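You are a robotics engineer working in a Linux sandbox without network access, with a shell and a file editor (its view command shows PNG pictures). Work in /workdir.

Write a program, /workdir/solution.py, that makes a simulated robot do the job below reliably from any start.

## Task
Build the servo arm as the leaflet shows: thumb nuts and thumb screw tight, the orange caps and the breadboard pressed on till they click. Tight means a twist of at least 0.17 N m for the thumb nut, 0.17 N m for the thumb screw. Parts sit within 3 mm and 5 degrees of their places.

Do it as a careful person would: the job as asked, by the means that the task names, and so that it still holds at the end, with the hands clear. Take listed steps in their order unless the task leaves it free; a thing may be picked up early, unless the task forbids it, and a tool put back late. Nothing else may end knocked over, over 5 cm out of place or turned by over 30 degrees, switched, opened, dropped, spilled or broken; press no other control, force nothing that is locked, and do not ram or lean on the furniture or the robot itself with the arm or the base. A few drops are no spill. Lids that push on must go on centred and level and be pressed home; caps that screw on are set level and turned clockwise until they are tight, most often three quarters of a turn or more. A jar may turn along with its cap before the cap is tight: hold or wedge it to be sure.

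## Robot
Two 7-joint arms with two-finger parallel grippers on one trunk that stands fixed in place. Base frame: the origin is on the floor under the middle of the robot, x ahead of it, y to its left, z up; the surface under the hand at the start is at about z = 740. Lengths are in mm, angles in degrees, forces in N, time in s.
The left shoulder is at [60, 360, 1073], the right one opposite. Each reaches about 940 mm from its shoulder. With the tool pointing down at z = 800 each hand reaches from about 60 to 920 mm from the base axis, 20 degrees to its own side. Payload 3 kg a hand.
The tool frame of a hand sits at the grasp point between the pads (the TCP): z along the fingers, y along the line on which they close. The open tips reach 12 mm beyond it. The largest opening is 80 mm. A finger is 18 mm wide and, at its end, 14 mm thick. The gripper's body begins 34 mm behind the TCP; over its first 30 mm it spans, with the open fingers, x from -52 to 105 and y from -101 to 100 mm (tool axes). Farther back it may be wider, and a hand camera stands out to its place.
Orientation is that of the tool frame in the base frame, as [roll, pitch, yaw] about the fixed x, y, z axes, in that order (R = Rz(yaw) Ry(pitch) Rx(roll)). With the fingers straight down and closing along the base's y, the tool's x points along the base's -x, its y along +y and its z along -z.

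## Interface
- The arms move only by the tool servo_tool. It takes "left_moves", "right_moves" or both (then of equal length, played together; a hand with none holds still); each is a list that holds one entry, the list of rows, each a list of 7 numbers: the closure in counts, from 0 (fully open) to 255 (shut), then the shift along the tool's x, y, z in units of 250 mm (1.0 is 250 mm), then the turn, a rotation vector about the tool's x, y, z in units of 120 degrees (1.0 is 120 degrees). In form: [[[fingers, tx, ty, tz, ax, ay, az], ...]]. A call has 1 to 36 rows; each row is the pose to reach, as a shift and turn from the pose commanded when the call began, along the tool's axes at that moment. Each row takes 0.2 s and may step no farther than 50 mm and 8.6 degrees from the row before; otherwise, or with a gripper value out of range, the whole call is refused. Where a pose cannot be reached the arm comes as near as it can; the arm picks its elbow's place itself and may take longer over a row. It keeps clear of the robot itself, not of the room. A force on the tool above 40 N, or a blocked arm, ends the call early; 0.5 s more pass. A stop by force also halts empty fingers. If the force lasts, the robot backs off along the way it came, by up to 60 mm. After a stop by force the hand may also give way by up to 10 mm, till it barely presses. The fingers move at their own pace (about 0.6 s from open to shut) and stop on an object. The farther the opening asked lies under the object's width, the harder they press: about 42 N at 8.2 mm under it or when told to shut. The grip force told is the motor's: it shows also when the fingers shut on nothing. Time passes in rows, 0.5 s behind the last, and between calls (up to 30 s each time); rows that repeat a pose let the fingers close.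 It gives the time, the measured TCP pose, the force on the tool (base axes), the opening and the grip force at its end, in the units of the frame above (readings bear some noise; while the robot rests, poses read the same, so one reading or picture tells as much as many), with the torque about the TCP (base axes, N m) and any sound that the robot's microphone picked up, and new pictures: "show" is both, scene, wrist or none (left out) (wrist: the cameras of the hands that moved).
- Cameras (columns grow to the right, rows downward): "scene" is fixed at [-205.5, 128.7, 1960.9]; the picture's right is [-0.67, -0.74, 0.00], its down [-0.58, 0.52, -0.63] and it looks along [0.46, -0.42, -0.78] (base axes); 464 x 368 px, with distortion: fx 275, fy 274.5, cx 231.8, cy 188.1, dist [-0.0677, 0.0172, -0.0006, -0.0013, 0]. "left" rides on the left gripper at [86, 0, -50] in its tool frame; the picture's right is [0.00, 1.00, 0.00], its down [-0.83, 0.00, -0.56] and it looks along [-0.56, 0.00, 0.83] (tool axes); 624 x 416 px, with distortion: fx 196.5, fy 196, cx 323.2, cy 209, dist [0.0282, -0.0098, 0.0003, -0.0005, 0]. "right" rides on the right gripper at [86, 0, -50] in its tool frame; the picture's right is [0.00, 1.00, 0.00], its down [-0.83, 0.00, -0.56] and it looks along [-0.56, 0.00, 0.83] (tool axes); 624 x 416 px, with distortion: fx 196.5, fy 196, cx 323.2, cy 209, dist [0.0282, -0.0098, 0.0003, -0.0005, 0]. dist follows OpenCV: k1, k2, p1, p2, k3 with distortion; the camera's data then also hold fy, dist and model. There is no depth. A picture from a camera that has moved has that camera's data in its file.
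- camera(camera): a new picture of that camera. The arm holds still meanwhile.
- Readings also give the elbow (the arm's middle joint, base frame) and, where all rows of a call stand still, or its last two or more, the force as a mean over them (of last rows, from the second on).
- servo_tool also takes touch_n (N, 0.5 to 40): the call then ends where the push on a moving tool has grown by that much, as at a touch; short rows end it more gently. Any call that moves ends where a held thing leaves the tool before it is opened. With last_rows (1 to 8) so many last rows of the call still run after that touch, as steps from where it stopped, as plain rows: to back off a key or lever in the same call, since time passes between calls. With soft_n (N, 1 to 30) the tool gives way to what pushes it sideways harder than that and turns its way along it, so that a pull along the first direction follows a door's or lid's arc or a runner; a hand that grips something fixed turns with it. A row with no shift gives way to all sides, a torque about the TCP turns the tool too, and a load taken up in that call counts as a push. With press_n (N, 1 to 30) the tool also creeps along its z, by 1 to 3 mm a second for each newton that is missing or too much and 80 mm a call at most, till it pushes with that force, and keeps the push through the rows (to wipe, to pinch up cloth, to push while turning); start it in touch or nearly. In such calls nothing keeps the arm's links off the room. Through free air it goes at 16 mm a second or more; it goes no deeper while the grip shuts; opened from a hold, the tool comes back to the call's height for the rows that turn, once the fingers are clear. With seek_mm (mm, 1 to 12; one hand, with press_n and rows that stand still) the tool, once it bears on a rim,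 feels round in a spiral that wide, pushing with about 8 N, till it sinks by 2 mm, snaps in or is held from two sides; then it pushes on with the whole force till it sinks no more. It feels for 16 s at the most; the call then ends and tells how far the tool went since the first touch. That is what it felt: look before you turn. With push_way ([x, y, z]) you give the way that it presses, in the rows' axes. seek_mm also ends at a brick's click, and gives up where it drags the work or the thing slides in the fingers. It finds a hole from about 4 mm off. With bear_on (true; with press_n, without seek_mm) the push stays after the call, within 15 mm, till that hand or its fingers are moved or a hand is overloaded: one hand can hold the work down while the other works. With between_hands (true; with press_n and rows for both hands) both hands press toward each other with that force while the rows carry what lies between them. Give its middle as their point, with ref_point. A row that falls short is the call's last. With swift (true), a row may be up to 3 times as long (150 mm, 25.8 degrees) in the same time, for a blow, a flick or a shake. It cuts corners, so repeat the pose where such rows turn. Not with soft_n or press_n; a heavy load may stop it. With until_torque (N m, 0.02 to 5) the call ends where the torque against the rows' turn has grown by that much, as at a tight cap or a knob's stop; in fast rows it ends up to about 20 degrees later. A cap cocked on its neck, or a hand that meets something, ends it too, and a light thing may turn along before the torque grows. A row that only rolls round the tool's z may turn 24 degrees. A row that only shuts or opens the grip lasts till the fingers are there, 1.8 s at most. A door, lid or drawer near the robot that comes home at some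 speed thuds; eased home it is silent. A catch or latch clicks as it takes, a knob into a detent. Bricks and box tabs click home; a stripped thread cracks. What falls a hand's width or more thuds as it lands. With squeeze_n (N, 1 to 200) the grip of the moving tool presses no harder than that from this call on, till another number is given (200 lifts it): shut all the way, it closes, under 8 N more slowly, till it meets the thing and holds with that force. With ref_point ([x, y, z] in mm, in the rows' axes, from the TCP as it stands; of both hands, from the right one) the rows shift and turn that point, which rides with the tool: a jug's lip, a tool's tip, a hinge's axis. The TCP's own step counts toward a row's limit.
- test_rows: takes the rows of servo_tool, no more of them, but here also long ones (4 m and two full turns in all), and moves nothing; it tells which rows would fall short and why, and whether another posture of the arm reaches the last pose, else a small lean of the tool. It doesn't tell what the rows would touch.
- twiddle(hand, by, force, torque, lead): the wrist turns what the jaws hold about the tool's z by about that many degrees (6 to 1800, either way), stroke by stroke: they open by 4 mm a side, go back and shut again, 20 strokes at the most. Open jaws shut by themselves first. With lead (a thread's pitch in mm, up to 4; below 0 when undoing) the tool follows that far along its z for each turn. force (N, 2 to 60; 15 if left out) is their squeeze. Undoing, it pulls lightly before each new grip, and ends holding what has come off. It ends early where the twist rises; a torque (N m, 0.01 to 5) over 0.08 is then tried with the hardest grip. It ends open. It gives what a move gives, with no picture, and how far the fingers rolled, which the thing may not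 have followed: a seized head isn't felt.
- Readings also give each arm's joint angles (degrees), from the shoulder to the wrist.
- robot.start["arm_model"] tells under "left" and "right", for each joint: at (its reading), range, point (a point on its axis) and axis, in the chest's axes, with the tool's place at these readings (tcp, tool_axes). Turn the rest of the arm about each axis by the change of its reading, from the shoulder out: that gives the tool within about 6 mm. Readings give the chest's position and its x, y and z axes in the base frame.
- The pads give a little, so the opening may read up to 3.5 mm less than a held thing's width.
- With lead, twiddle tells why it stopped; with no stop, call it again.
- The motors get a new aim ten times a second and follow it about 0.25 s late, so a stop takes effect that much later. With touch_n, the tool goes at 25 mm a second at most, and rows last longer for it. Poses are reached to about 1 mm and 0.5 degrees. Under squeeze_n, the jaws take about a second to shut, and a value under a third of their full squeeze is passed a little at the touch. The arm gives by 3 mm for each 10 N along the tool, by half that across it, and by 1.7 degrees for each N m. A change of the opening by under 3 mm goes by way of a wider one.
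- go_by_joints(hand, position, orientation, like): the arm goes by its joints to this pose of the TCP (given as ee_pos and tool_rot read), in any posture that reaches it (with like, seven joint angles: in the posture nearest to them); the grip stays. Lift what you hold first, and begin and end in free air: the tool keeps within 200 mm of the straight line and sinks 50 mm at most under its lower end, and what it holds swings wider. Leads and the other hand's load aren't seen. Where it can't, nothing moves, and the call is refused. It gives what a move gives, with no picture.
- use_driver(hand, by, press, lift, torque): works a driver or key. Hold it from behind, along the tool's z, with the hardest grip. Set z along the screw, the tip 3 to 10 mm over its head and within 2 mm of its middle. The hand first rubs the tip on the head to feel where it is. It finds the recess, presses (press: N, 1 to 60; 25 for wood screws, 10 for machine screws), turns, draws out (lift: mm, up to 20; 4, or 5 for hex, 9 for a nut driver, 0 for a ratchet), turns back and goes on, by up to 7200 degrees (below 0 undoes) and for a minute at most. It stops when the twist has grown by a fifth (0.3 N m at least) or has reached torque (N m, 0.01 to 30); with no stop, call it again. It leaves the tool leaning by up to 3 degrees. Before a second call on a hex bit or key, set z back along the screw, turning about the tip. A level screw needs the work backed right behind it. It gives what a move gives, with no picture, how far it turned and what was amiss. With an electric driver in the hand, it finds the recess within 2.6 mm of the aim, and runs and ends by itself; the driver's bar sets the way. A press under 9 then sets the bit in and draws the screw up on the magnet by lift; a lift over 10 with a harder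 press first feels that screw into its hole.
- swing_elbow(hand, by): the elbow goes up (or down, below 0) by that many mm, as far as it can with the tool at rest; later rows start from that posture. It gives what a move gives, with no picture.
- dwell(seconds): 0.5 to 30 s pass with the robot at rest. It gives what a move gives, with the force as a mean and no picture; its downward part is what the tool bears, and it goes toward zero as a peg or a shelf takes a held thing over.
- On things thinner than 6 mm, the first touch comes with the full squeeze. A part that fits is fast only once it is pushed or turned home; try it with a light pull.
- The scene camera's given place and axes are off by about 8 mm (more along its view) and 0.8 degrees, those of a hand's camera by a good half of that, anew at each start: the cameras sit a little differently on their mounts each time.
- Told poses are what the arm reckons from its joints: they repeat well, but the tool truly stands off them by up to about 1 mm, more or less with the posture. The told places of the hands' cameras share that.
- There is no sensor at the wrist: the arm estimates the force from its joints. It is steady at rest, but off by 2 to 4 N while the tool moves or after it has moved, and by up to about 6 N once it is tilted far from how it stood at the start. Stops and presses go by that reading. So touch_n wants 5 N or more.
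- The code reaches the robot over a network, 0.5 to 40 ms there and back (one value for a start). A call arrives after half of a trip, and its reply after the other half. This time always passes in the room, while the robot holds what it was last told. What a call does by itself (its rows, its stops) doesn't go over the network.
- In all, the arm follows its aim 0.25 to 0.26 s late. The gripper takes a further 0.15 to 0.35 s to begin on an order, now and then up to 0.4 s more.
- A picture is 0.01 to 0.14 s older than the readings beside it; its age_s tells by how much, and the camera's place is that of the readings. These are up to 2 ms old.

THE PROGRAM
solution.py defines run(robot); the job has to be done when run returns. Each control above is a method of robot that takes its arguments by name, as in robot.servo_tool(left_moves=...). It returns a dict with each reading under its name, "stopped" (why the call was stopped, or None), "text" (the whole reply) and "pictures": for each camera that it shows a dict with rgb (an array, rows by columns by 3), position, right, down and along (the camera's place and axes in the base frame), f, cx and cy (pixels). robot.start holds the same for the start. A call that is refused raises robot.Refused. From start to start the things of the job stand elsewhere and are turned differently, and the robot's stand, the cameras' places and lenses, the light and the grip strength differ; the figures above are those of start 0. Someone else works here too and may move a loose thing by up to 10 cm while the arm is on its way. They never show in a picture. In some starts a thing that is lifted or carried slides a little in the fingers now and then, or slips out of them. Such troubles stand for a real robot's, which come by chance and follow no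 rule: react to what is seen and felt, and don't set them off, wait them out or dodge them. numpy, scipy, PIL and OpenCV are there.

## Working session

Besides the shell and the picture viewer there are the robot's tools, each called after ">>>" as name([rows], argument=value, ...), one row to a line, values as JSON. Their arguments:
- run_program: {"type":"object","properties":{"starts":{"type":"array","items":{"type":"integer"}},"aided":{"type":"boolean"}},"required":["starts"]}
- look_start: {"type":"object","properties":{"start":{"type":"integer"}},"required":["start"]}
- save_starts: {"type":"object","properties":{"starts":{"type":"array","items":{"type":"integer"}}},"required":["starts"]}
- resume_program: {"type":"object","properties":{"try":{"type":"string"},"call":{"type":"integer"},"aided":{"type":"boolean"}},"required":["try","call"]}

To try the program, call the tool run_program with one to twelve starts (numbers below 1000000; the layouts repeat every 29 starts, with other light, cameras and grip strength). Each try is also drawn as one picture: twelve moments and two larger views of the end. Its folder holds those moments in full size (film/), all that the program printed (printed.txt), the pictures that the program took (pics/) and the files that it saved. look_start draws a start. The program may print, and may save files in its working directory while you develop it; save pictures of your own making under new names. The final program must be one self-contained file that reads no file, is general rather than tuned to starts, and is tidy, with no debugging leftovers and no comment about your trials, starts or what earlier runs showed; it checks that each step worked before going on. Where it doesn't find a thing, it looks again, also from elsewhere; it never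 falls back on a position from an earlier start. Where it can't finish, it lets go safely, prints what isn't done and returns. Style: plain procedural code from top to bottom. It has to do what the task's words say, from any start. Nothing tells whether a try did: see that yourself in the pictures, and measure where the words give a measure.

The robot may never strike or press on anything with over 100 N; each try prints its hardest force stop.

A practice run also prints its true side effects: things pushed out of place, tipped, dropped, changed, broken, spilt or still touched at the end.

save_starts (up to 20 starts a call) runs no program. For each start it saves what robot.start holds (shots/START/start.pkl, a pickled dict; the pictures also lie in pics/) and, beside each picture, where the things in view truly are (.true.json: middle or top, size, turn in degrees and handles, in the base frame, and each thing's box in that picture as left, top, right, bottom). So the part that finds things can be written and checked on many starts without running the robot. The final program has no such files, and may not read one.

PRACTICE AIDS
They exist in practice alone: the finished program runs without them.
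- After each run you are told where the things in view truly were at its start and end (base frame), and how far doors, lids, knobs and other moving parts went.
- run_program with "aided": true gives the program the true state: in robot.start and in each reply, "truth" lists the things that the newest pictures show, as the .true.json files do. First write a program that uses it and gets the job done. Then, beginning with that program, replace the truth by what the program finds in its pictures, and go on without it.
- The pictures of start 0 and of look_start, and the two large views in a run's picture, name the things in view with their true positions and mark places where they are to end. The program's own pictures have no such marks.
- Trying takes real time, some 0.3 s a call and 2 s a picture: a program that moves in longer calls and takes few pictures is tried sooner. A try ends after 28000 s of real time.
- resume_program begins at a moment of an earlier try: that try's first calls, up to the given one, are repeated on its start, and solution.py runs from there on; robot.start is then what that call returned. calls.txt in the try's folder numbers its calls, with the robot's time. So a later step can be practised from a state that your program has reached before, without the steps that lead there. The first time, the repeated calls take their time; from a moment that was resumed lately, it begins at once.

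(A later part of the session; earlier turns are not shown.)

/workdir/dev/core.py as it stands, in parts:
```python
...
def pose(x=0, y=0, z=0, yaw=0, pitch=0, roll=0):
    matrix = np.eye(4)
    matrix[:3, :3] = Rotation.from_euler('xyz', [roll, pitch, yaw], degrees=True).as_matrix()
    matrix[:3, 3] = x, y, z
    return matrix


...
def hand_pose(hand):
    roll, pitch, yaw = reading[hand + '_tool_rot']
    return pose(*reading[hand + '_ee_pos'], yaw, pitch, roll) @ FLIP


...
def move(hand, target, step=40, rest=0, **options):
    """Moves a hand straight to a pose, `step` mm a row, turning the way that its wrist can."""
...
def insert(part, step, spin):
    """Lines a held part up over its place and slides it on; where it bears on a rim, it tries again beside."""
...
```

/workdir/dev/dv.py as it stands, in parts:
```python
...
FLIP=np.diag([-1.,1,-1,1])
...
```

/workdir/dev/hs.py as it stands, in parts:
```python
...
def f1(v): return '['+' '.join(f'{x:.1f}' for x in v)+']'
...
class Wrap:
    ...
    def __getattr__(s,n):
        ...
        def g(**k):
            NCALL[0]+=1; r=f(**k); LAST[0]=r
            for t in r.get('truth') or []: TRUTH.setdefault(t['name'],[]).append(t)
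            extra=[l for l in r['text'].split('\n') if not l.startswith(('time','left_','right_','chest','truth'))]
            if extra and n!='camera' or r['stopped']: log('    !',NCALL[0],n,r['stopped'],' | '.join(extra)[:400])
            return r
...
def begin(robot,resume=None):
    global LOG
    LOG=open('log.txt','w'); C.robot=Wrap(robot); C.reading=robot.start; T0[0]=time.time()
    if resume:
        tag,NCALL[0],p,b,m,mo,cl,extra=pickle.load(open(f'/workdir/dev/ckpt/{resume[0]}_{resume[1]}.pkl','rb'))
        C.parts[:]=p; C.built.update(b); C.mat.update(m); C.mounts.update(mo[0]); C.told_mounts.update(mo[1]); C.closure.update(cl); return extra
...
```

```bash
cd /workdir; sed -i "s/if not l.startswith(('time','left_','right_','chest','truth'))\]/if not l.startswith(('time','left_','right_','chest','truth')) and 'joints allow a turn' not in l]/" dev/hs.py; grep -n === runs/012_start0/log.txt; grep -v 'joints allow' runs/012_start0/log.txt | awk '/=== counterweight/{c++} c>=2' | head -70 | cut -c1-220; cat dev/ov.py
```

```text
33:=== survey call 28 t 33 real 72
52:=== base call 38 t 76 real 106
100:=== counterweight call 63 t 112 real 147
144:=== counterweight call 86 t 141 real 182
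=== counterweight call 86 t 141 real 182
  REL base [771.6 -19.8 748.4] -90.7 counte [-125.3 0.2 29.0 0.0]; counte [-124.7 0.1 9.0 -0.0]
  87 move      l n4 [621.4 196.7 832.4] y-60 e[0.1 0.6 0.3] 0.1 F[-0.1 -0.7 -1.2] Tz-0.09 w80.1/0.1 t142 1.1s 
  88 move      l n1 [621.4 196.7 820.2] y-60 e[0.8 -0.8 0.5] 0.2 F[-0.7 0.4 -0.3] Tz-0.02 w80.1/0.2 t143 0.4s 
  LOOK 89 dz0.63 mat748.9 SUB sleeve 0.89 d[0.1 -0.1 -0.0] 1.1s
  90 move      l n5 [621.5 196.6 798.9] y-60 e[-0.5 0.3 -0.5] 0.3 F[0.3 -0.4 -0.4] Tz0.11 w24.4/0.1 t145 1.0s 
  91 move      l n5 [621.5 196.6 773.9] y-60 e[-0.4 0.1 -0.5] 0.3 F[-1.0 0.2 -0.1] Tz0.05 w24.4/0.1 t146 1.0s {'touch_n': 10}
  92 move      l n3 [621.5 196.6 770.9] y-60 e[0.5 0.3 -0.1] 0.4 F[0.4 0.4 -0.5] Tz0.02 w24.4/0.1 t147 0.7s 
  93 move      l n3 [621.5 196.6 770.9] y-60 e[0.1 -0.5 0.0] 0.5 F[0.2 -0.8 -0.5] Tz-0.12 w24.4/0.0 t148 0.7s 
  94 move      l n3 [621.5 196.6 770.9] y-60 e[0.1 -0.2 0.1] 0.3 F[0.1 -0.2 -0.7] Tz-0.10 w24.4/0.0 t149 1.1s 
  95 pick      l n4 [621.6 196.4 771.0] y-60 e[-0.1 0.2 -0.1] 0.3 F[-0.3 0.3 -0.6] Tz-0.06 w14.7/41.9 t151 1.9s 
  96 move      l n5 [621.5 196.6 854.1] y-60 e[-0.1 1.0 0.2] 0.1 F[-1.0 0.0 -2.1] Tz-0.11 w14.7/42.1 t153 2.2s 
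  97 move      l n8 [772.3 42.1 854.1] y-75 e[0.3 -1.2 -0.0] 0.1 F[-1.3 -0.4 -1.3] Tz-0.09 w14.7/42.0 t155 3.5s 
  LOOK 98 dz-0.18 mat748.7 SUB base 0.91 d[0.4 0.6 -0.0]; count:85; HELD sleeve 0.72 d[3.2 -0.1 -2.4] r[0.0 0.4 -0.0] 1.2s
  99 move      l n5 [772.1 45.0 834.3] y-75 e[-0.4 0.1 0.1] 0.4 F[-1.0 -0.2 0.6] Tz0.08 w14.7/42.0 t157 1.9s 
  LOOK 100 dz-0.02 mat748.7 SUB base 0.90 d[0.2 0.0 0.0]; count:72; HELD sleeve 0.78 d[3.3 -0.0 -1.2] r[0.0 -4.3 -0.0] 1.3s
  101 move      l n3 [771.8 46.1 830.4] y-75 e[-0.7 0.1 -0.3] 0.4 F[-0.6 -0.4 -0.9] Tz0.03 w14.7/41.9 t158 1.5s 
  102 move      l n3 [771.8 46.1 830.4] y-75 e[0.2 -0.1 0.3] 0.4 F[-0.3 0.2 -0.7] Tz-0.03 w14.7/41.6 t159 1.2s 
  103 move      l n3 [771.8 46.1 830.4] y-75 e[0.3 -0.1 0.2] 0.4 F[-1.0 0.6 0.0] Tz0.04 w14.7/41.6 t160 1.7s 
  104 move      l n3 [771.8 46.1 830.4] y-75 e[-0.1 -0.1 -0.8] 0.4 F[-1.1 -0.9 -0.4] Tz-0.07 w14.7/43.0 t162 1.4s 
  105 move      l n3 [771.8 46.1 830.4] y-75 e[0.1 0.0 0.2] 0.3 F[-0.8 -0.4 -0.2] Tz-0.10 w14.7/41.8 t163 1.2s 
  106 move      l n7 [771.8 46.1 824.9] y-75 e[0.2 0.0 0.2] 0.6 F[-0.5 -0.3 -0.1] Tz-0.02 w14.7/41.8 t164 2.1s 
  107 move      l n17 [771.8 46.1 782.9] y-75 e[0.6 -0.3 41.4] 0.6 F[-0.4 0.1 0.4] Tz-0.05 w14.7/42.1 t166 2.3s {'touch_n': 10}
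  108 move      l n3 [771.8 46.1 835.9] y-75 e[-0.3 0.4 -0.9] 0.4 F[-0.1 -0.2 -2.0] Tz0.03 w14.7/42.0 t167 2.0s 
  LOOK 109 dz-0.03 mat748.6 SUB base 0.90 d[-0.1 -0.0 0.0]; count:82; HELD sleeve 0.75 d[-0.0 -0.0 0.0] r[0.0 -0.0 -0.0] 1.2s
  110 move      l n3 [771.8 46.2 830.3] y-75 e[-0.4 0.1 0.3] 0.3 F[-0.2 -0.9 -1.8] Tz-0.12 w14.7/42.1 t168 1.5s 
  111 move      l n3 [771.8 46.2 830.3] y-75 e[-0.4 0.1 0.4] 0.3 F[-0.2 -1.1 -1.7] Tz-0.13 w14.7/42.3 t169 1.3s 
  112 move      l n3 [771.8 46.2 830.3] y-75 e[0.5 -0.4 0.3] 0.5 F[-0.4 -0.1 -1.4] Tz0.02 w14.7/41.6 t170 1.2s 
  113 move      l n3 [771.8 46.2 830.3] y-75 e[-0.5 0.1 -0.4] 0.4 F[-0.6 0.2 -0.6] Tz0.06 w14.7/41.8 t172 1.7s 
  114 move      l n3 [771.8 46.2 830.3] y-75 e[0.3 -0.6 0.4] 0.3 F[-0.7 0.2 -0.9] Tz0.02 w14.7/42.3 t173 1.8s 
  115 move      l n7 [771.8 46.2 824.8] y-75 e[0.1 0.4 -0.3] 0.3 F[-1.4 -0.8 -0.8] Tz0.09 w14.7/42.6 t175 2.2s 
  116 move      l n16 [771.8 46.2 782.8] y-75 e[0.5 0.2 41.6] 0.3 F[-1.1 0.0 -0.8] Tz-0.03 w14.7/41.9 t176 2.8s {'touch_n': 10}
  117 move      l n3 [771.8 46.2 835.8] y-75 e[-1.0 -0.1 -0.5] 0.3 F[0.1 1.0 -1.1] Tz-0.22 w14.7/42.7 t177 1.5s 
  LOOK 118 dz0.02 mat748.7 SUB base 0.87 d[-0.3 0.0 -0.0]; count:81; HELD sleeve 0.75 d[-0.0 -0.0 0.0] r[0.0 -0.0 -0.0] 1.2s
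  119 move      l n3 [771.8 45.6 830.4] y-75 e[0.1 -0.4 0.3] 0.6 F[-0.7 0.0 -2.1] Tz-0.07 w14.7/42.4 t178 1.8s 
  120 move      l n3 [771.8 45.6 830.4] y-75 e[0.6 0.3 -0.8] 0.4 F[-1.1 0.9 -1.4] Tz-0.01 w14.7/41.9 t179 1.4s 
  121 move      l n3 [771.8 45.6 830.4] y-75 e[-0.6 0.5 0.2] 0.4 F[-0.5 0.4 -1.5] Tz0.03 w14.7/42.0 t180 1.3s 
  122 move      l n3 [771.8 45.6 830.4] y-75 e[0.2 0.0 0.0] 0.3 F[-0.9 -0.3 -1.1] Tz-0.01 w14.7/42.0 t182 2.0s 
  123 move      l n7 [771.8 45.6 824.9] y-75 e[0.3 -0.2 0.7] 0.4 F[-0.1 -0.9 -0.1] Tz0.12 w14.7/42.6 t184 2.3s 
  124 move      l n17 [771.8 45.6 782.9] y-75 e[0.4 -0.3 41.5] 0.4 F[0.4 -0.8 0.2] Tz0.06 w14.7/42.0 t185 3.5s {'touch_n': 10}
  125 move      l n3 [771.8 46.5 835.9] y-75 e[-0.8 -0.2 -0.9] 0.4 F[0.1 0.3 -1.9] Tz-0.03 w14.7/42.5 t186 2.1s 
  LOOK 126 dz0.06 mat748.7 SUB base 0.88 d[0.1 0.2 0.0]; count:85; HELD sleeve 0.75 d[-0.0 -0.0 0.0] r[0.0 -0.0 -0.0] 1.3s
  127 move      l n3 [772.9 46.4 830.4] y-75 e[0.3 0.1 0.7] 0.6 F[-0.5 0.7 -0.1] Tz-0.01 w14.7/41.8 t187 1.7s 
  128 move      l n3 [772.9 46.4 830.4] y-75 e[0.1 -0.2 -0.5] 0.2 F[-0.4 -0.1 -0.1] Tz0.10 w14.7/41.8 t188 1.5s 
  129 move      l n7 [772.9 46.4 824.9] y-75 e[0.0 -0.2 0.1] 0.4 F[-0.3 -0.1 -0.5] Tz0.14 w14.7/41.8 t190 2.5s 
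  130 move      l n17 [772.9 46.4 782.9] y-75 e[0.4 -0.5 41.6] 0.5 F[-1.0 1.2 -0.8] Tz0.04 w14.7/42.1 t192 2.6s {'touch_n': 10}
  131 move      l n3 [772.0 46.4 835.9] y-75 e[-0.7 0.6 -0.7] 0.2 F[-0.1 -0.3 -1.8] Tz-0.10 w14.7/41.9 t193 1.5s 
  LOOK 132 dz0.04 mat748.8 SUB base 0.90 d[0.2 -0.2 -0.0]; count:75; HELD sleeve 0.77 d[0.0 0.0 0.0] r[0.0 -0.0 -0.0] 1.3s
  133 move      l n3 [771.8 47.1 830.5] y-75 e[0.5 0.1 0.1] 0.4 F[-0.9 -0.1 -1.0] Tz0.10 w14.7/41.7 t194 2.0s 
  134 move      l n3 [771.8 47.1 830.5] y-75 e[0.4 0.2 0.1] 0.4 F[-0.5 -0.4 -0.9] Tz0.04 w14.7/42.2 t195 1.5s 
  135 move      l n3 [771.8 47.1 830.5] y-75 e[-0.5 -0.8 0.1] 0.4 F[0.4 0.5 -0.1] Tz-0.04 w14.7/42.2 t196 1.9s 
  136 move      l n3 [771.8 47.1 830.5] y-75 e[-0.0 0.5 -0.1] 0.4 F[-0.9 -0.2 -1.4] Tz-0.02 w14.7/42.0 t198 1.9s 
  137 move      l n3 [771.8 47.1 830.5] y-75 e[-0.0 0.6 -0.1] 0.4 F[-0.1 -0.7 -1.1] Tz-0.03 w14.7/42.2 t199 1.4s 
  138 move      l n7 [771.8 47.1 825.0] y-75 e[0.2 -0.2 0.1] 0.2 F[-1.0 -0.1 -0.3] Tz0.03 w14.7/42.3 t200 2.4s 
  139 move      l n17 [771.8 47.1 783.0] y-75 e[0.3 -0.2 41.8] 0.2 F[-0.7 -0.1 0.1] Tz-0.06 w14.7/41.5 t202 2.5s {'touch_n': 10}
  140 move      l n3 [771.8 46.2 836.0] y-75 e[-0.0 -0.2 -0.9] 0.2 F[-1.3 0.5 -1.7] Tz-0.21 w14.7/42.3 t203 2.4s 
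  LOOK 141 dz0.02 mat748.8 SUB base 0.90 d[-0.2 0.2 -0.0]; count:86; HELD sleeve 0.75 d[-0.0 -0.0 0.0] r[0.0 -0.0 -0.0] 1.4s
  142 move      l n3 [771.2 46.4 830.5] y-75 e[-0.1 -0.1 -0.2] 0.2 F[-0.9 -0.1 -1.2] Tz-0.09 w14.7/42.3 t204 1.8s 
  143 move      l n7 [771.2 46.4 825.0] y-75 e[0.4 0.2 0.6] 0.3 F[0.1 0.0 -0.3] Tz-0.01 w14.7/41.7 t206 2.2s 
  144 move      l n17 [771.2 46.4 783.0] y-75 e[0.5 -0.1 41.6] 0.3 F[0.2 -0.3 0.5] Tz-0.03 w14.7/42.4 t208 3.0s {'touch_n': 10}
  145 move      l n3 [772.1 46.4 836.0] y-75 e[-0.6 -0.2 -1.4] 0.4 F[-0.3 0.3 -1.0] Tz0.02 w14.7/41.7 t209 2.5s 
  LOOK 146 dz-0.17 mat748.6 SUB base 0.90 d[0.2 -0.1 0.0]; count:82; count:81; HELD sleeve 0.75 d[-0.0 -0.0 0.0] r[0.0 -0.0 -0.0] 1.2s
  147 move      l n3 [771.9 44.5 830.3] y-75 e[-0.0 0.1 0.8] 0.2 F[-0.7 -0.8 -1.5] Tz0.15 w14.7/41.8 t210 1.4s 
  148 move      l n3 [771.9 44.5 830.3] y-75 e[-0.1 0.4 -0.2] 0.4 F[0.2 -0.2 -1.0] Tz0.02 w14.7/41.9 t211 1.3s 
  149 move      l n3 [771.9 44.5 830.3] y-75 e[0.5 -0.4 -0.3] 0.5 F[-0.4 0.6 -1.8] Tz-0.06 w14.7/41.8 t212 1.4s 
  150 move      l n3 [771.9 44.5 830.3] y-75 e[-0.4 0.4 0.8] 0.4 F[0.0 0.3 -2.2] Tz-0.05 w14.7/42.2 t213 1.4s 
  151 move      l n3 [771.9 44.5 830.3] y-75 e[-0.3 -0.1 -0.7] 0.4 F[1.3 -0.2 -2.0] Tz0.06 w14.7/42.4 t214 1.2s 
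  152 move      l n7 [771.9 44.5 824.8] y-75 e[-0.4 -0.2 0.1] 0.2 F[-0.2 -0.5 -1.2] Tz-0.07 w14.7/42.1 t216 3.1s 
  153 move      l n17 [771.9 44.5 782.8] y-75 e[-0.1 -0.7 41.5] 0.2 F[0.1 -0.2 -0.6] Tz0.05 w14.7/41.7 t218 2.5s {'touch_n': 10}
  154 move      l n3 [771.9 46.2 835.8] y-75 e[-0.4 0.8 -0.5] 0.2 F[0.0 -0.7 -1.0] Tz-0.10 w14.7/42.6 t219 3.1s 
import sys,glob; sys.path.insert(0,'/workdir/dev')
from dv import *
def one(run,n,s=3,box=(190,130,450,330),dots=True):
    pre,pic,rd,hand,parts,place=pickle.load(open(f'/workdir/runs/{run}/ov/{n}.pkl','rb')); C.reading=rd; C.mounts=pickle.loads(pre)[3]
    p=prepare(pic,hand,place); S=[sighting(p,q['kind'],q['pose'],[],[o for o in parts if o is not q],230) for q in parts] if dots else []
    im=overlay(p,S,{},s,box,1.15).copy(); cv2.putText(im,str(n),(5,20),0,.7,(255,255,0),2); return im
if __name__=='__main__':
    run=sys.argv[1]; a=sys.argv[2:]; dots='-n' not in a; wide='-w' in a; zoom='-z' in a; a=[x for x in a if x[0]!='-']
    kw=dict(s=2,box=(120,60,520,340)) if wide else dict(s=5,box=(245,185,400,315)) if zoom else {}
    I=[one(run,n,dots=dots,**kw) for n in a]; I+=[I[0]*0]*(len(I)%2)
    save('m.png',np.vstack([np.hstack(I[k:k+2]) for k in range(0,len(I),2)]))
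```

```bash
cd /workdir; grep -E '^ +! (9[0-9]|10[0-9]|116) ' runs/012_start0/log.txt | cut -c1-500; python dev/ov.py 012_start0 89 98 100 109 -z; tail -5 runs/012_start0/log.txt | cut -c1-300; ls runs/012_start0 runs/012_start0/film; cat runs/012_start0/printed.txt | tail -30
```

```text
    ! 90 servo_tool None left joints allow a turn about the tool's z of: [200.0, -200.0]
    ! 91 servo_tool None left joints allow a turn about the tool's z of: [200.0, -200.0]
    ! 92 servo_tool None left joints allow a turn about the tool's z of: [200.0, -200.0]
    ! 93 servo_tool None left joints allow a turn about the tool's z of: [200.0, -200.0]
    ! 94 servo_tool None left joints allow a turn about the tool's z of: [200.0, -200.0]
    ! 95 servo_tool None left joints allow a turn about the tool's z of: [200.0, -200.0]
    ! 96 servo_tool None left joints allow a turn about the tool's z of: [200.0, -200.0]
    ! 97 servo_tool None left joints allow a turn about the tool's z of: [170.0, -180.0]
    ! 99 servo_tool None left joints allow a turn about the tool's z of: [170.0, -180.0]
    ! 101 servo_tool None left joints allow a turn about the tool's z of: [170.0, -180.0]
    ! 102 servo_tool None left joints allow a turn about the tool's z of: [170.0, -170.0]
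    ! 103 servo_tool None left joints allow a turn about the tool's z of: [170.0, -180.0]
    ! 104 servo_tool None left joints allow a turn about the tool's z of: [170.0, -180.0]
    ! 105 servo_tool None left joints allow a turn about the tool's z of: [170.0, -180.0]
    ! 106 servo_tool None left joints allow a turn about the tool's z of: [170.0, -180.0]
    ! 107 servo_tool stopped in row 4 (left hand): the force on the tool changed by as much as was asked; the commanded pose now lies on the row's line, as far along as the tool got left joints allow a turn about the tool's z of: [170.0, -180.0] | stopped in row 4 (left hand): the force on the tool changed by as much as was asked; the commanded pose now lies on the row's line, as far along as the tool got
    ! 108 servo_tool None left joints allow a turn about the tool's z of: [170.0, -180.0]
    ! 116 servo_tool stopped in row 4 (left hand): the force on the tool changed by as much as was asked; the commanded pose now lies on the row's line, as far along as the tool got left joints allow a turn about the tool's z of: [170.0, -180.0] | stopped in row 4 (left hand): the force on the tool changed by as much as was asked; the commanded pose now lies on the row's line, as far along as the tool got
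  210 move      l n3 [770.8 44.9 830.2] y-75 e[-0.7 -0.3 -0.2] 0.2 F[0.0 -0.5 -1.1] Tz-0.07 w14.7/42.2 t281 1.9s 
    ! 211 servo_tool None left joints allow a turn about the tool's z of: [170.0, -180.0]
  211 move      l n7 [770.8 44.9 824.7] y-75 e[0.8 -0.1 -0.1] 0.3 F[-1.6 1.1 -1.1] Tz0.06 w14.7/42.3 t283 2.5s 
    ! 212 servo_tool stopped in row 4 (left hand): the force on the tool changed by as much as was asked; the commanded pose now lies on the row's line, as far along as the tool got left joints allow a turn about the tool's z of: [170.0, -180.0] | stopped in row 4 (left hand): the force on the tool 
  212 move      l n16 [770.8 44.9 782.7] y-75 e[1.1 -0.1 41.5] 0.3 F[-1.3 0.4 -1.1] Tz0.01 w14.7/42.3 t284 3.4s {'touch_n': 10}
runs/012_start0:
calls.txt
film
film.png
log.txt
ov
pics
printed.txt
solution.py

runs/012_start0/film:
00_0s.png
01_20s.png
02_65s.png
03_83s.png
04_99s.png
05_118s.png
06_133s.png
07_157s.png
08_185s.png
09_218s.png
10_255s.png
11_284s.png
Traceback (most recent call last):
  File "solution.py", line 9, in run
    C.carry_out(STEPS[k]); ckpt(STEPS[k]['kind'],k=k+1); rel()
    ~~~~~~~~~~~^^^^^^^^^^
  File "/workdir/dev/core.py", line 1022, in carry_out
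    raise Trouble('cannot seat the ' + part['kind'])
core.Trouble: cannot seat the sleeve
```

View /workdir/view/m.png

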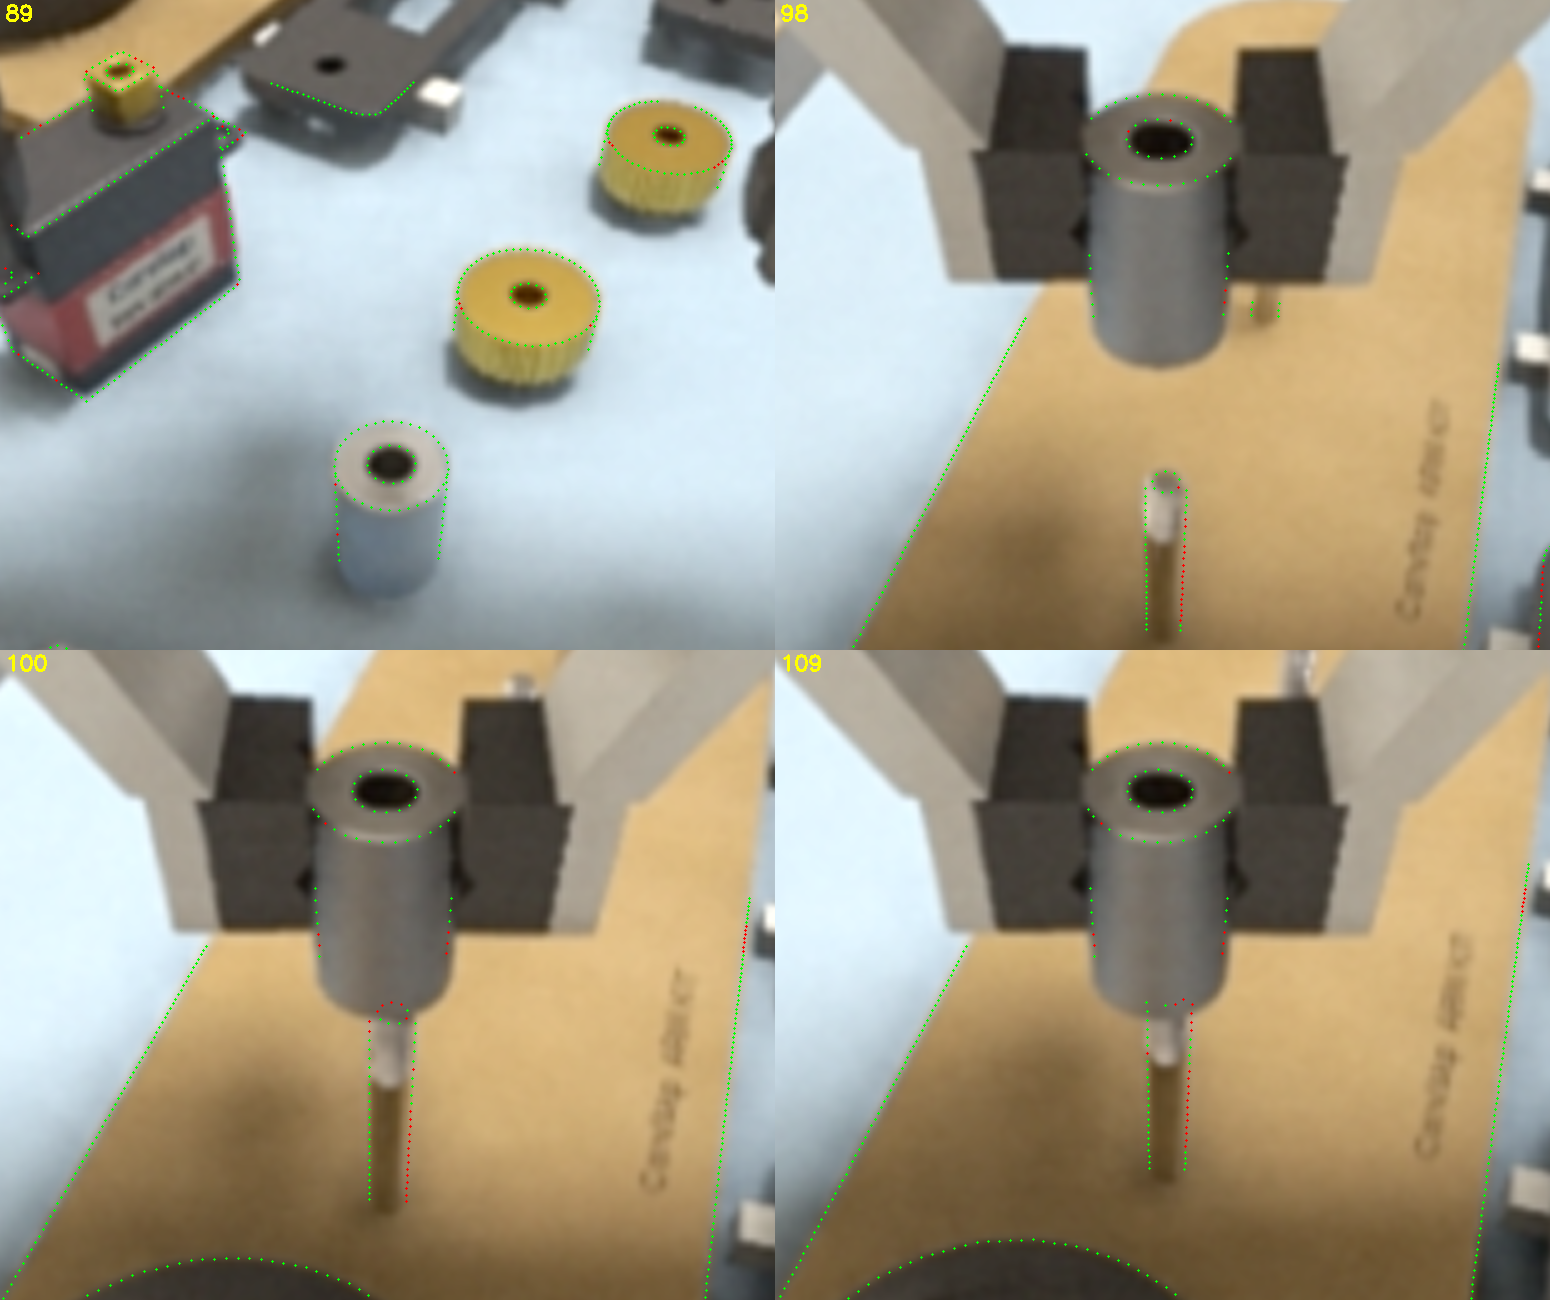

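```bash
cd /workdir; cat dev/dv.py; cat dev/mk.sh; python - <<'E'
import pickle
pre,pic,rd,hand,parts,place=pickle.load(open('/workdir/runs/012_start0/ov/100.pkl','rb'))
print(rd.keys()); print(rd['text']); 
for t in rd.get('truth',[])[:30]: print(t)
E
cat runs/012_start0/calls.txt | head -40 | cut -c1-150
```

```text
import sys; sys.path.insert(0,'/workdir/dev')
import core as C, numpy as np, cv2, pickle
from core import *
np.set_printoptions(precision=2,suppress=True,linewidth=200)
FLIP=np.diag([-1.,1,-1,1])
def load_survey(s,run='009'):
    S=pickle.load(open(f'/workdir/runs/{run}_start{s}/shots.pkl','rb')); C.reading={'left_gripper_width':80,'right_gripper_width':80}; C.mounts={}; P=[]; T={}
    for p in S:
        H=np.eye(4); H[:3,:3]=p['R']; H[:3,3]=p['tcp']; H=H@FLIP
        cam=np.eye(4); cam[:3,:3]=np.array([p['right'],p['down'],p['along']]).T; cam[:3,3]=p['position']
        C.mounts.setdefault(p['cam'],inv(H)@cam); q=prepare(p,p['cam'],H); q['tag']=p['tag']; P.append(q)
        for t in p['truth'] or []: T[(t['name'],round(t['centre'][0]/20),round(t['centre'][1]/20))]=t
    return P,list(T.values())
def overlay(pic,sights,shifts,s=3,crop=None,gain=1.0):
    im=cv2.resize(np.clip(255*(pic['image']/255*gain)**0.75,0,255).astype(np.uint8),None,fx=s,fy=s,interpolation=cv2.INTER_CUBIC)
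    for seen in sights:
        if seen['picture'] is not pic or len(seen['points'])<5: continue
        _,px,n,_=outline_in_picture(seen,shifts); d,st=nearest_edges(pic,px,n,1.5)
        for p,dd,ss in zip(px,d,st): cv2.circle(im,(int((p.real+.5)*s),int((p.imag+.5)*s)),1,(0,255,0) if abs(dd)<.8 and ss>4 else (255,0,0),-1)
    if crop: x0,y0,x1,y1=crop; im=im[y0*s:y1*s,x0*s:x1*s]
    return im[::-1,::-1]
def save(n,im): cv2.imwrite('/workdir/view/'+n,np.ascontiguousarray(im[:,:,::-1]))
#!/bin/bash
cat /workdir/dev/src/[0-9]*.py > /workdir/dev/core.py
dict_keys(['stopped', 'text', 'time', 'left_ee_pos', 'left_tool_rot', 'left_ft_force', 'left_torque', 'left_gripper_width', 'left_finger_force', 'left_joint angles', 'left_elbow', 'right_ee_pos', 'right_tool_rot', 'right_ft_force', 'right_torque', 'right_gripper_width', 'right_finger_force', 'right_joint angles', 'right_elbow', "left joints allow a turn about the tool's z of", 'chest position', 'chest axes', 'truth'])
time: 156.8
left_ee_pos: [771.7, 45.1, 834.4]
left_tool_rot: [-179.9, 0.4, 104.9]
left_ft_force: [-1.0, -0.2, 0.6]
left_torque: [0.08, -0.28, 0.08]
left_gripper_width: 14.7
left_finger_force: 42.0
left_joint angles: [15.7, 60.9, 13.9, 59.4, -13.5, 60.8, -45.9]
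left_elbow: [358.1, 256.0, 1156.1]
right_ee_pos: [559.8, -428.7, 940.4]
right_tool_rot: [-179.9, -0.1, 179.9]
right_ft_force: [-0.6, 0.0, 0.2]
right_torque: [0.24, -0.06, -0.09]
right_gripper_width: 14.3
right_finger_force: 0.0
right_joint angles: [-6.5, 3.7, -1.3, 135.3, -0.1, 41.1, -7.6]
right_elbow: [162.0, -374.0, 1383.1]
left joints allow a turn about the tool's z of: [170.0, -180.0]
chest position: [0.2, -0.0, 1073.0]
chest axes: [[1.0, 0.0, 0.0], [0.0, 1.0, 0.0], [0.0, 0.0, 1.0]]
{'name': 'fibreboard arm base', 'centre': [771.0, -20.0, 778.0], 'size': [330.0, 104.0, 58.0], 'yaw': -91.0, 'tilt': 0, 'foot_top_z': [749.0, 807.0]}
{'name': 'counterweight', 'centre': [772.0, 105.0, 768.0], 'size': [56.0, 56.0, 20.0], 'yaw': -90.0, 'tilt': 0, 'foot_top_z': [758.0, 778.0]}
{'name': 'spacer sleeve', 'centre': [771.0, 46.0, 824.0], 'size': [16.0, 15.0, 24.0], 'yaw': -107.0, 'tilt': 0, 'foot_top_z': [812.0, 836.0]}
{'name': 'counterweight', 'centre': [773.0, 105.0, 788.0], 'size': [56.0, 56.0, 20.0], 'yaw': -105.0, 'tilt': 0, 'foot_top_z': [778.0, 798.0]}
{'name': 'spacer sleeve', 'centre': [688.0, 250.0, 761.0], 'size': [16.0, 15.0, 24.0], 'yaw': -90.0, 'tilt': 0, 'foot_top_z': [749.0, 773.0]}
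{'name': 'black servo mount', 'centre': [690.0, 60.0, 759.0], 'size': [108.0, 36.0, 5.0], 'yaw': -90.0, 'tilt': 0, 'foot_top_z': [757.0, 762.0]}
{'name': 'pan servo', 'centre': [689.0, 175.0, 771.0], 'size': [54.0, 20.0, 44.0], 'yaw': -98.0, 'tilt': 0, 'foot_top_z': [749.0, 793.0]}
{'name': 'silver servo clamp', 'centre': [690.0, -80.0, 761.0], 'size': [108.0, 36.0, 8.0], 'yaw': -90.0, 'tilt': 0, 'foot_top_z': [757.0, 765.0]}
{'name': 'glide post', 'centre': [765.0, 267.0, 775.0], 'size': [16.0, 16.0, 53.0], 'yaw': -90.0, 'tilt': 0, 'foot_top_z': [749.0, 802.0]}
{'name': 'servo horn', 'centre': [620.0, -183.0, 757.0], 'size': [32.0, 32.0, 17.0], 'yaw': -70.0, 'tilt': 0, 'foot_top_z': [749.0, 766.0]}
{'name': 'arm boom', 'centre': [620.0, -44.0, 772.0], 'size': [174.0, 44.0, 30.0], 'yaw': -90.0, 'tilt': 0, 'foot_top_z': [757.0, 787.0]}
{'name': 'claw servo', 'centre': [687.0, -185.0, 764.0], 'size': [32.0, 12.0, 30.0], 'yaw': -80.0, 'tilt': 0, 'foot_top_z': [749.0, 778.0]}
{'name': 'left claw finger', 'centre': [828.0, -270.0, 756.0], 'size': [92.0, 23.0, 14.0], 'yaw': -90.0, 'tilt': 0, 'foot_top_z': [749.0, 763.0]}
{'name': 'right claw finger', 'centre': [767.0, -270.0, 756.0], 'size': [92.0, 23.0, 14.0], 'yaw': -90.0, 'tilt': 0, 'foot_top_z': [749.0, 763.0]}
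{'name': 'claw cover', 'centre': [695.0, -303.0, 759.0], 'size': [24.0, 46.0, 4.0], 'yaw': -90.0, 'tilt': 0, 'foot_top_z': [757.0, 761.0]}
{'name': 'thumb nut', 'centre': [618.0, 90.0, 756.0], 'size': [25.0, 25.0, 14.0], 'yaw': -90.0, 'tilt': 0, 'foot_top_z': [749.0, 763.0]}
1 1.5 s servo_tool
2 3.1 s servo_tool
3 4.8 s servo_tool
4 4.8 s camera
5 6.3 s servo_tool
6 6.3 s camera
7 9.4 s servo_tool
8 9.4 s camera
9 11.0 s servo_tool
10 11.0 s camera
11 14.1 s servo_tool
12 14.1 s camera
13 15.7 s servo_tool
14 15.7 s camera
15 16.8 s servo_tool
16 20.3 s servo_tool
17 22.3 s servo_tool
18 22.3 s camera
19 23.9 s servo_tool
20 23.9 s camera
21 27.0 s servo_tool
22 27.0 s camera
23 28.5 s servo_tool
24 28.5 s camera
25 31.7 s servo_tool
26 31.7 s camera
27 33.2 s servo_tool
28 33.2 s camera
29 64.6 s servo_tool
30 64.6 s camera
31 66.3 s servo_tool
32 68.0 s servo_tool
33 69.1 s servo_tool
34 70.8 s servo_tool
35 72.3 s servo_tool
36 73.9 s servo_tool
37 75.6 s servo_tool
38 75.6 s camera
39 77.5 s servo_tool
40 80.2 s servo_tool
```

```bash
cd /workdir; cat > solution.py <<'E'
import sys
sys.path.insert(0,'/workdir/dev')
from hs import *
def run(robot):
    begin(robot)
    C.move('left',pose(772,45,900,-75),rest=2)
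    cmd=hand_pose('left')[:3,3].copy(); R=(hand_pose('left')@FLIP)[:3,:3]
    def st(d,n=1,rest=0,tag=''):
        nonlocal cmd
        d=np.array(d,float); cmd=cmd+d
        rows=[[0,*(R.T@d*(k+1)/n/250).tolist(),0,0,0] for k in range(n)]; rows+=[rows[-1]]*rest
        C.reading=robot.servo_tool(left_moves=[rows])
        print(tag,f1(d),'err',f1(hand_pose('left')[:3,3]-cmd),C.reading['left_tool_rot'],C.reading['left_joint angles'])
    for _ in range(4): st((0,0,0),2)
    for _ in range(8): st((0,.2,0))
    for _ in range(8): st((0,-.2,0))
    for _ in range(6): st((.3,0,0),1,2)
    for _ in range(8): st((0,0,-1))
    for _ in range(3): st((0,0,5),2);st((0,0,-5),2)
    for _ in range(3): C.reading=robot.dwell(seconds=1); print('dwell',f1(hand_pose('left')[:3,3]-cmd))
E
```

```text
(no output)
```

>>> run_program(starts=[0], aided=true)

```text
start 0: the program ran to its end; ended at 40 s after 44 calls; force stops 0; side effects: none; picture: runs/013_start0/film.png
truly, at the start (base frame, mm): fibreboard arm base middle [790.0, -25.0, 778.0], turned -90.0 degrees; counterweight middle [762.0, 201.0, 759.0], turned -90.0 degrees; spacer sleeve middle [620.0, 197.0, 761.0], turned -90.0 degrees; counterweight middle [848.0, 205.0, 759.0], turned -90.0 degrees; spacer sleeve middle [688.0, 250.0, 761.0], turned -90.0 degrees; black servo mount middle [690.0, 60.0, 759.0], turned -90.0 degrees; pan servo middle [689.0, 175.0, 771.0], turned -98.0 degrees; silver servo clamp middle [690.0, -80.0, 761.0], turned -90.0 degrees; glide post middle [765.0, 267.0, 775.0], turned -90.0 degrees; servo horn middle [620.0, -183.0, 757.0], turned -70.0 degrees; arm boom middle [620.0, -44.0, 772.0], turned -90.0 degrees; claw servo middle [687.0, -185.0, 764.0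], turned -80.0 degrees; left claw finger middle [828.0, -270.0, 756.0], turned -90.0 degrees; right claw finger middle [767.0, -270.0, 756.0], turned -90.0 degrees; claw cover middle [695.0, -303.0, 759.0], turned -90.0 degrees; thumb nut middle [618.0, 90.0, 756.0], turned -90.0 degrees
truly, at the end (base frame, mm): fibreboard arm base middle [790.0, -25.0, 778.0], turned -90.0 degrees; counterweight middle [762.0, 201.0, 759.0], turned -90.0 degrees; spacer sleeve middle [620.0, 197.0, 761.0], turned -90.0 degrees; counterweight middle [848.0, 205.0, 759.0], turned -90.0 degrees; spacer sleeve middle [688.0, 250.0, 761.0], turned -90.0 degrees; black servo mount middle [690.0, 60.0, 759.0], turned -90.0 degrees; pan servo middle [689.0, 175.0, 771.0], turned -98.0 degrees; silver servo clamp middle [690.0, -80.0, 761.0], turned -90.0 degrees; glide post middle [765.0, 267.0, 775.0], turned -90.0 degrees; servo horn middle [620.0, -183.0, 757.0], turned -70.0 degrees; arm boom middle [620.0, -44.0, 772.0], turned -90.0 degrees; claw servo middle [687.0, -185.0, 764.0], turned -80.0 degrees; left claw finger middle [828.0, -270.0, 756.0], turned -90.0 degrees; right claw finger middle [767.0, -270.0, 756.0], turned -90.0 degrees; claw cover middle [695.0, -303.0, 759.0], turned -90.0 degrees; thumb nut middle [618.0, 90.0, 756.0], turned -90.0 degrees
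13.3, 66.5, -45.9]
 [0.0 -0.2 0.0] err [0.7 0.2 0.3] [-180.0, 0.3, 105.1] [15.0, 55.7, 15.1, 59.1, -13.3, 66.5, -45.9]
 [0.0 -0.2 0.0] err [0.0 -0.6 0.2] [-180.0, 0.3, 105.0] [15.1, 55.6, 15.1, 59.3, -13.3, 66.4, -45.8]
 [0.0 -0.2 0.0] err [0.0 -0.3 0.1] [-180.0, 0.3, 105.1] [15.1, 55.7, 15.1, 59.3, -13.3, 66.4, -45.8]
 [0.0 -0.2 0.0] err [0.0 -0.1 0.0] [-180.0, 0.3, 105.1] [15.1, 55.7, 15.1, 59.3, -13.3, 66.4, -45.8]
 [0.3 0.0 0.0] err [-0.3 -0.1 0.1] [-180.0, 0.3, 105.1] [15.1, 55.7, 15.1, 59.3, -13.3, 66.4, -45.8]
 [0.3 0.0 0.0] err [0.3 -0.5 0.2] [-180.0, 0.3, 105.1] [15.2, 55.9, 15.1, 58.7, -13.3, 66.7, -45.9]
 [0.3 0.0 0.0] err [0.0 -0.5 0.2] [-180.0, 0.3, 105.1] [15.2, 55.9, 15.1, 58.7, -13.3, 66.7, -45.9]
 [0.3 0.0 0.0] err [-0.3 -0.5 0.2] [-180.0, 0.3, 105.1] [15.2, 55.9, 15.1, 58.7, -13.3, 66.7, -45.9]
 [0.3 0.0 0.0] err [0.0 0.1 0.1] [-180.0, 0.3, 105.1] [15.1, 56.0, 15.1, 58.5, -13.3, 66.7, -45.9]
 [0.3 0.0 0.0] err [0.3 -0.7 0.2] [-180.0, 0.3, 105.1] [15.2, 56.3, 15.0, 58.0, -13.4, 67.0, -46.0]
 [0.0 0.0 -1.0] err [0.2 -0.4 0.1] [-180.0, 0.3, 105.1] [15.2, 56.4, 15.0, 58.0, -13.4, 66.9, -46.0]
 [0.0 0.0 -1.0] err [0.4 -0.4 0.2] [-180.0, 0.3, 105.1] [15.3, 56.5, 15.0, 58.1, -13.4, 66.8, -46.0]
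 [0.0 0.0 -1.0] err [0.1 -0.5 0.0] [-180.0, 0.3, 105.1] [15.3, 56.6, 15.0, 58.1, -13.4, 66.7, -45.9]
 [0.0 0.0 -1.0] err [0.3 -0.5 -0.1] [-180.0, 0.3, 105.1] [15.3, 56.6, 15.0, 58.1, -13.4, 66.6, -45.9]
 [0.0 0.0 -1.0] err [0.1 -0.6 -0.1] [-180.0, 0.3, 105.1] [15.3, 56.7, 15.0, 58.2, -13.4, 66.5, -45.9]
 [0.0 0.0 -1.0] err [0.4 -0.6 -0.2] [-180.0, 0.3, 105.1] [15.3, 56.8, 15.0, 58.2, -13.4, 66.4, -45.9]
 [0.0 0.0 -1.0] err [0.3 -0.5 0.1] [-180.0, 0.3, 105.1] [15.3, 56.8, 15.0, 58.2, -13.4, 66.3, -45.9]
 [0.0 0.0 -1.0] err [0.3 -0.5 0.8] [-180.0, 0.3, 105.1] [15.3, 56.8, 15.0, 58.2, -13.4, 66.3, -45.9]
 [0.0 0.0 5.0] err [0.3 -0.5 0.6] [-180.0, 0.3, 105.1] [15.2, 56.5, 15.0, 58.1, -13.4, 66.7, -46.0]
 [0.0 0.0 -5.0] err [0.3 -0.5 0.3] [-180.0, 0.3, 105.0] [15.3, 56.9, 14.9, 58.2, -13.4, 66.3, -45.9]
 [0.0 0.0 5.0] err [0.4 -0.6 0.5] [-180.0, 0.3, 105.1] [15.3, 56.5, 15.0, 58.1, -13.3, 66.7, -46.0]
 [0.0 0.0 -5.0] err [0.3 -0.6 0.8] [-180.0, 0.3, 105.0] [15.3, 56.9, 14.9, 58.1, -13.4, 66.3, -45.9]
 [0.0 0.0 5.0] err [0.2 -0.5 0.4] [-180.0, 0.3, 105.1] [15.3, 56.6, 15.0, 58.0, -13.3, 66.7, -46.0]
 [0.0 0.0 -5.0] err [0.5 -0.7 0.7] [-180.0, 0.3, 105.1] [15.3, 56.9, 14.9, 58.1, -13.4, 66.3, -45.9]
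dwell [0.5 -0.7 0.8]
dwell [0.5 -0.7 0.8]
dwell [0.5 -0.7 0.8]
```

```bash
cd /workdir; head -22 runs/013_start0/printed.txt | cut -c1-120
```

```text
 [0.0 0.0 0.0] err [-0.3 -0.2 -0.4] [-180.0, 0.3, 105.1] [15.1, 55.6, 15.1, 59.4, -13.4, 66.3, -45.8]
 [0.0 0.0 0.0] err [-0.2 -0.2 -0.4] [-180.0, 0.3, 105.1] [15.1, 55.6, 15.1, 59.4, -13.4, 66.3, -45.8]
 [0.0 0.0 0.0] err [-0.2 -0.2 -0.4] [-180.0, 0.3, 105.1] [15.1, 55.6, 15.1, 59.4, -13.4, 66.3, -45.8]
 [0.0 0.0 0.0] err [-0.2 -0.2 -0.4] [-180.0, 0.3, 105.1] [15.1, 55.6, 15.1, 59.4, -13.4, 66.3, -45.8]
 [0.0 0.2 0.0] err [-0.2 -0.4 -0.4] [-180.0, 0.3, 105.1] [15.1, 55.6, 15.1, 59.4, -13.4, 66.3, -45.8]
 [0.0 0.2 0.0] err [0.3 -0.0 0.4] [-180.0, 0.3, 105.1] [15.0, 55.6, 15.1, 59.2, -13.3, 66.5, -45.9]
 [0.0 0.2 0.0] err [0.0 -0.6 0.1] [-180.0, 0.3, 105.0] [15.1, 55.7, 15.1, 59.3, -13.3, 66.4, -45.8]
 [0.0 0.2 0.0] err [0.1 -0.8 0.2] [-180.0, 0.3, 105.1] [15.1, 55.7, 15.1, 59.3, -13.3, 66.4, -45.8]
 [0.0 0.2 0.0] err [0.7 -0.1 0.2] [-180.0, 0.3, 105.1] [15.0, 55.8, 15.1, 59.1, -13.3, 66.5, -45.9]
 [0.0 0.2 0.0] err [0.7 -0.4 0.3] [-180.0, 0.3, 105.1] [15.0, 55.7, 15.1, 59.1, -13.3, 66.5, -45.9]
 [0.0 0.2 0.0] err [0.7 -0.5 0.3] [-180.0, 0.3, 105.1] [15.0, 55.7, 15.1, 59.1, -13.3, 66.5, -45.9]
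 [0.0 0.2 0.0] err [0.7 -0.8 0.2] [-180.0, 0.3, 105.1] [15.0, 55.8, 15.1, 59.1, -13.3, 66.5, -45.9]
 [0.0 -0.2 0.0] err [0.7 -0.6 0.3] [-180.0, 0.3, 105.1] [15.0, 55.7, 15.1, 59.1, -13.3, 66.5, -45.9]
 [0.0 -0.2 0.0] err [0.7 -0.3 0.3] [-180.0, 0.3, 105.1] [15.0, 55.7, 15.1, 59.1, -13.3, 66.5, -45.9]
 [0.0 -0.2 0.0] err [0.7 -0.2 0.3] [-180.0, 0.3, 105.1] [15.0, 55.7, 15.1, 59.1, -13.3, 66.5, -45.9]
 [0.0 -0.2 0.0] err [0.7 0.1 0.3] [-180.0, 0.3, 105.1] [15.0, 55.7, 15.1, 59.1, -13.3, 66.5, -45.9]
 [0.0 -0.2 0.0] err [0.7 0.2 0.3] [-180.0, 0.3, 105.1] [15.0, 55.7, 15.1, 59.1, -13.3, 66.5, -45.9]
 [0.0 -0.2 0.0] err [0.0 -0.6 0.2] [-180.0, 0.3, 105.0] [15.1, 55.6, 15.1, 59.3, -13.3, 66.4, -45.8]
 [0.0 -0.2 0.0] err [0.0 -0.3 0.1] [-180.0, 0.3, 105.1] [15.1, 55.7, 15.1, 59.3, -13.3, 66.4, -45.8]
 [0.0 -0.2 0.0] err [0.0 -0.1 0.0] [-180.0, 0.3, 105.1] [15.1, 55.7, 15.1, 59.3, -13.3, 66.4, -45.8]
 [0.3 0.0 0.0] err [-0.3 -0.1 0.1] [-180.0, 0.3, 105.1] [15.1, 55.7, 15.1, 59.3, -13.3, 66.4, -45.8]
 [0.3 0.0 0.0] err [0.3 -0.5 0.2] [-180.0, 0.3, 105.1] [15.2, 55.9, 15.1, 58.7, -13.3, 66.7, -45.9]
```

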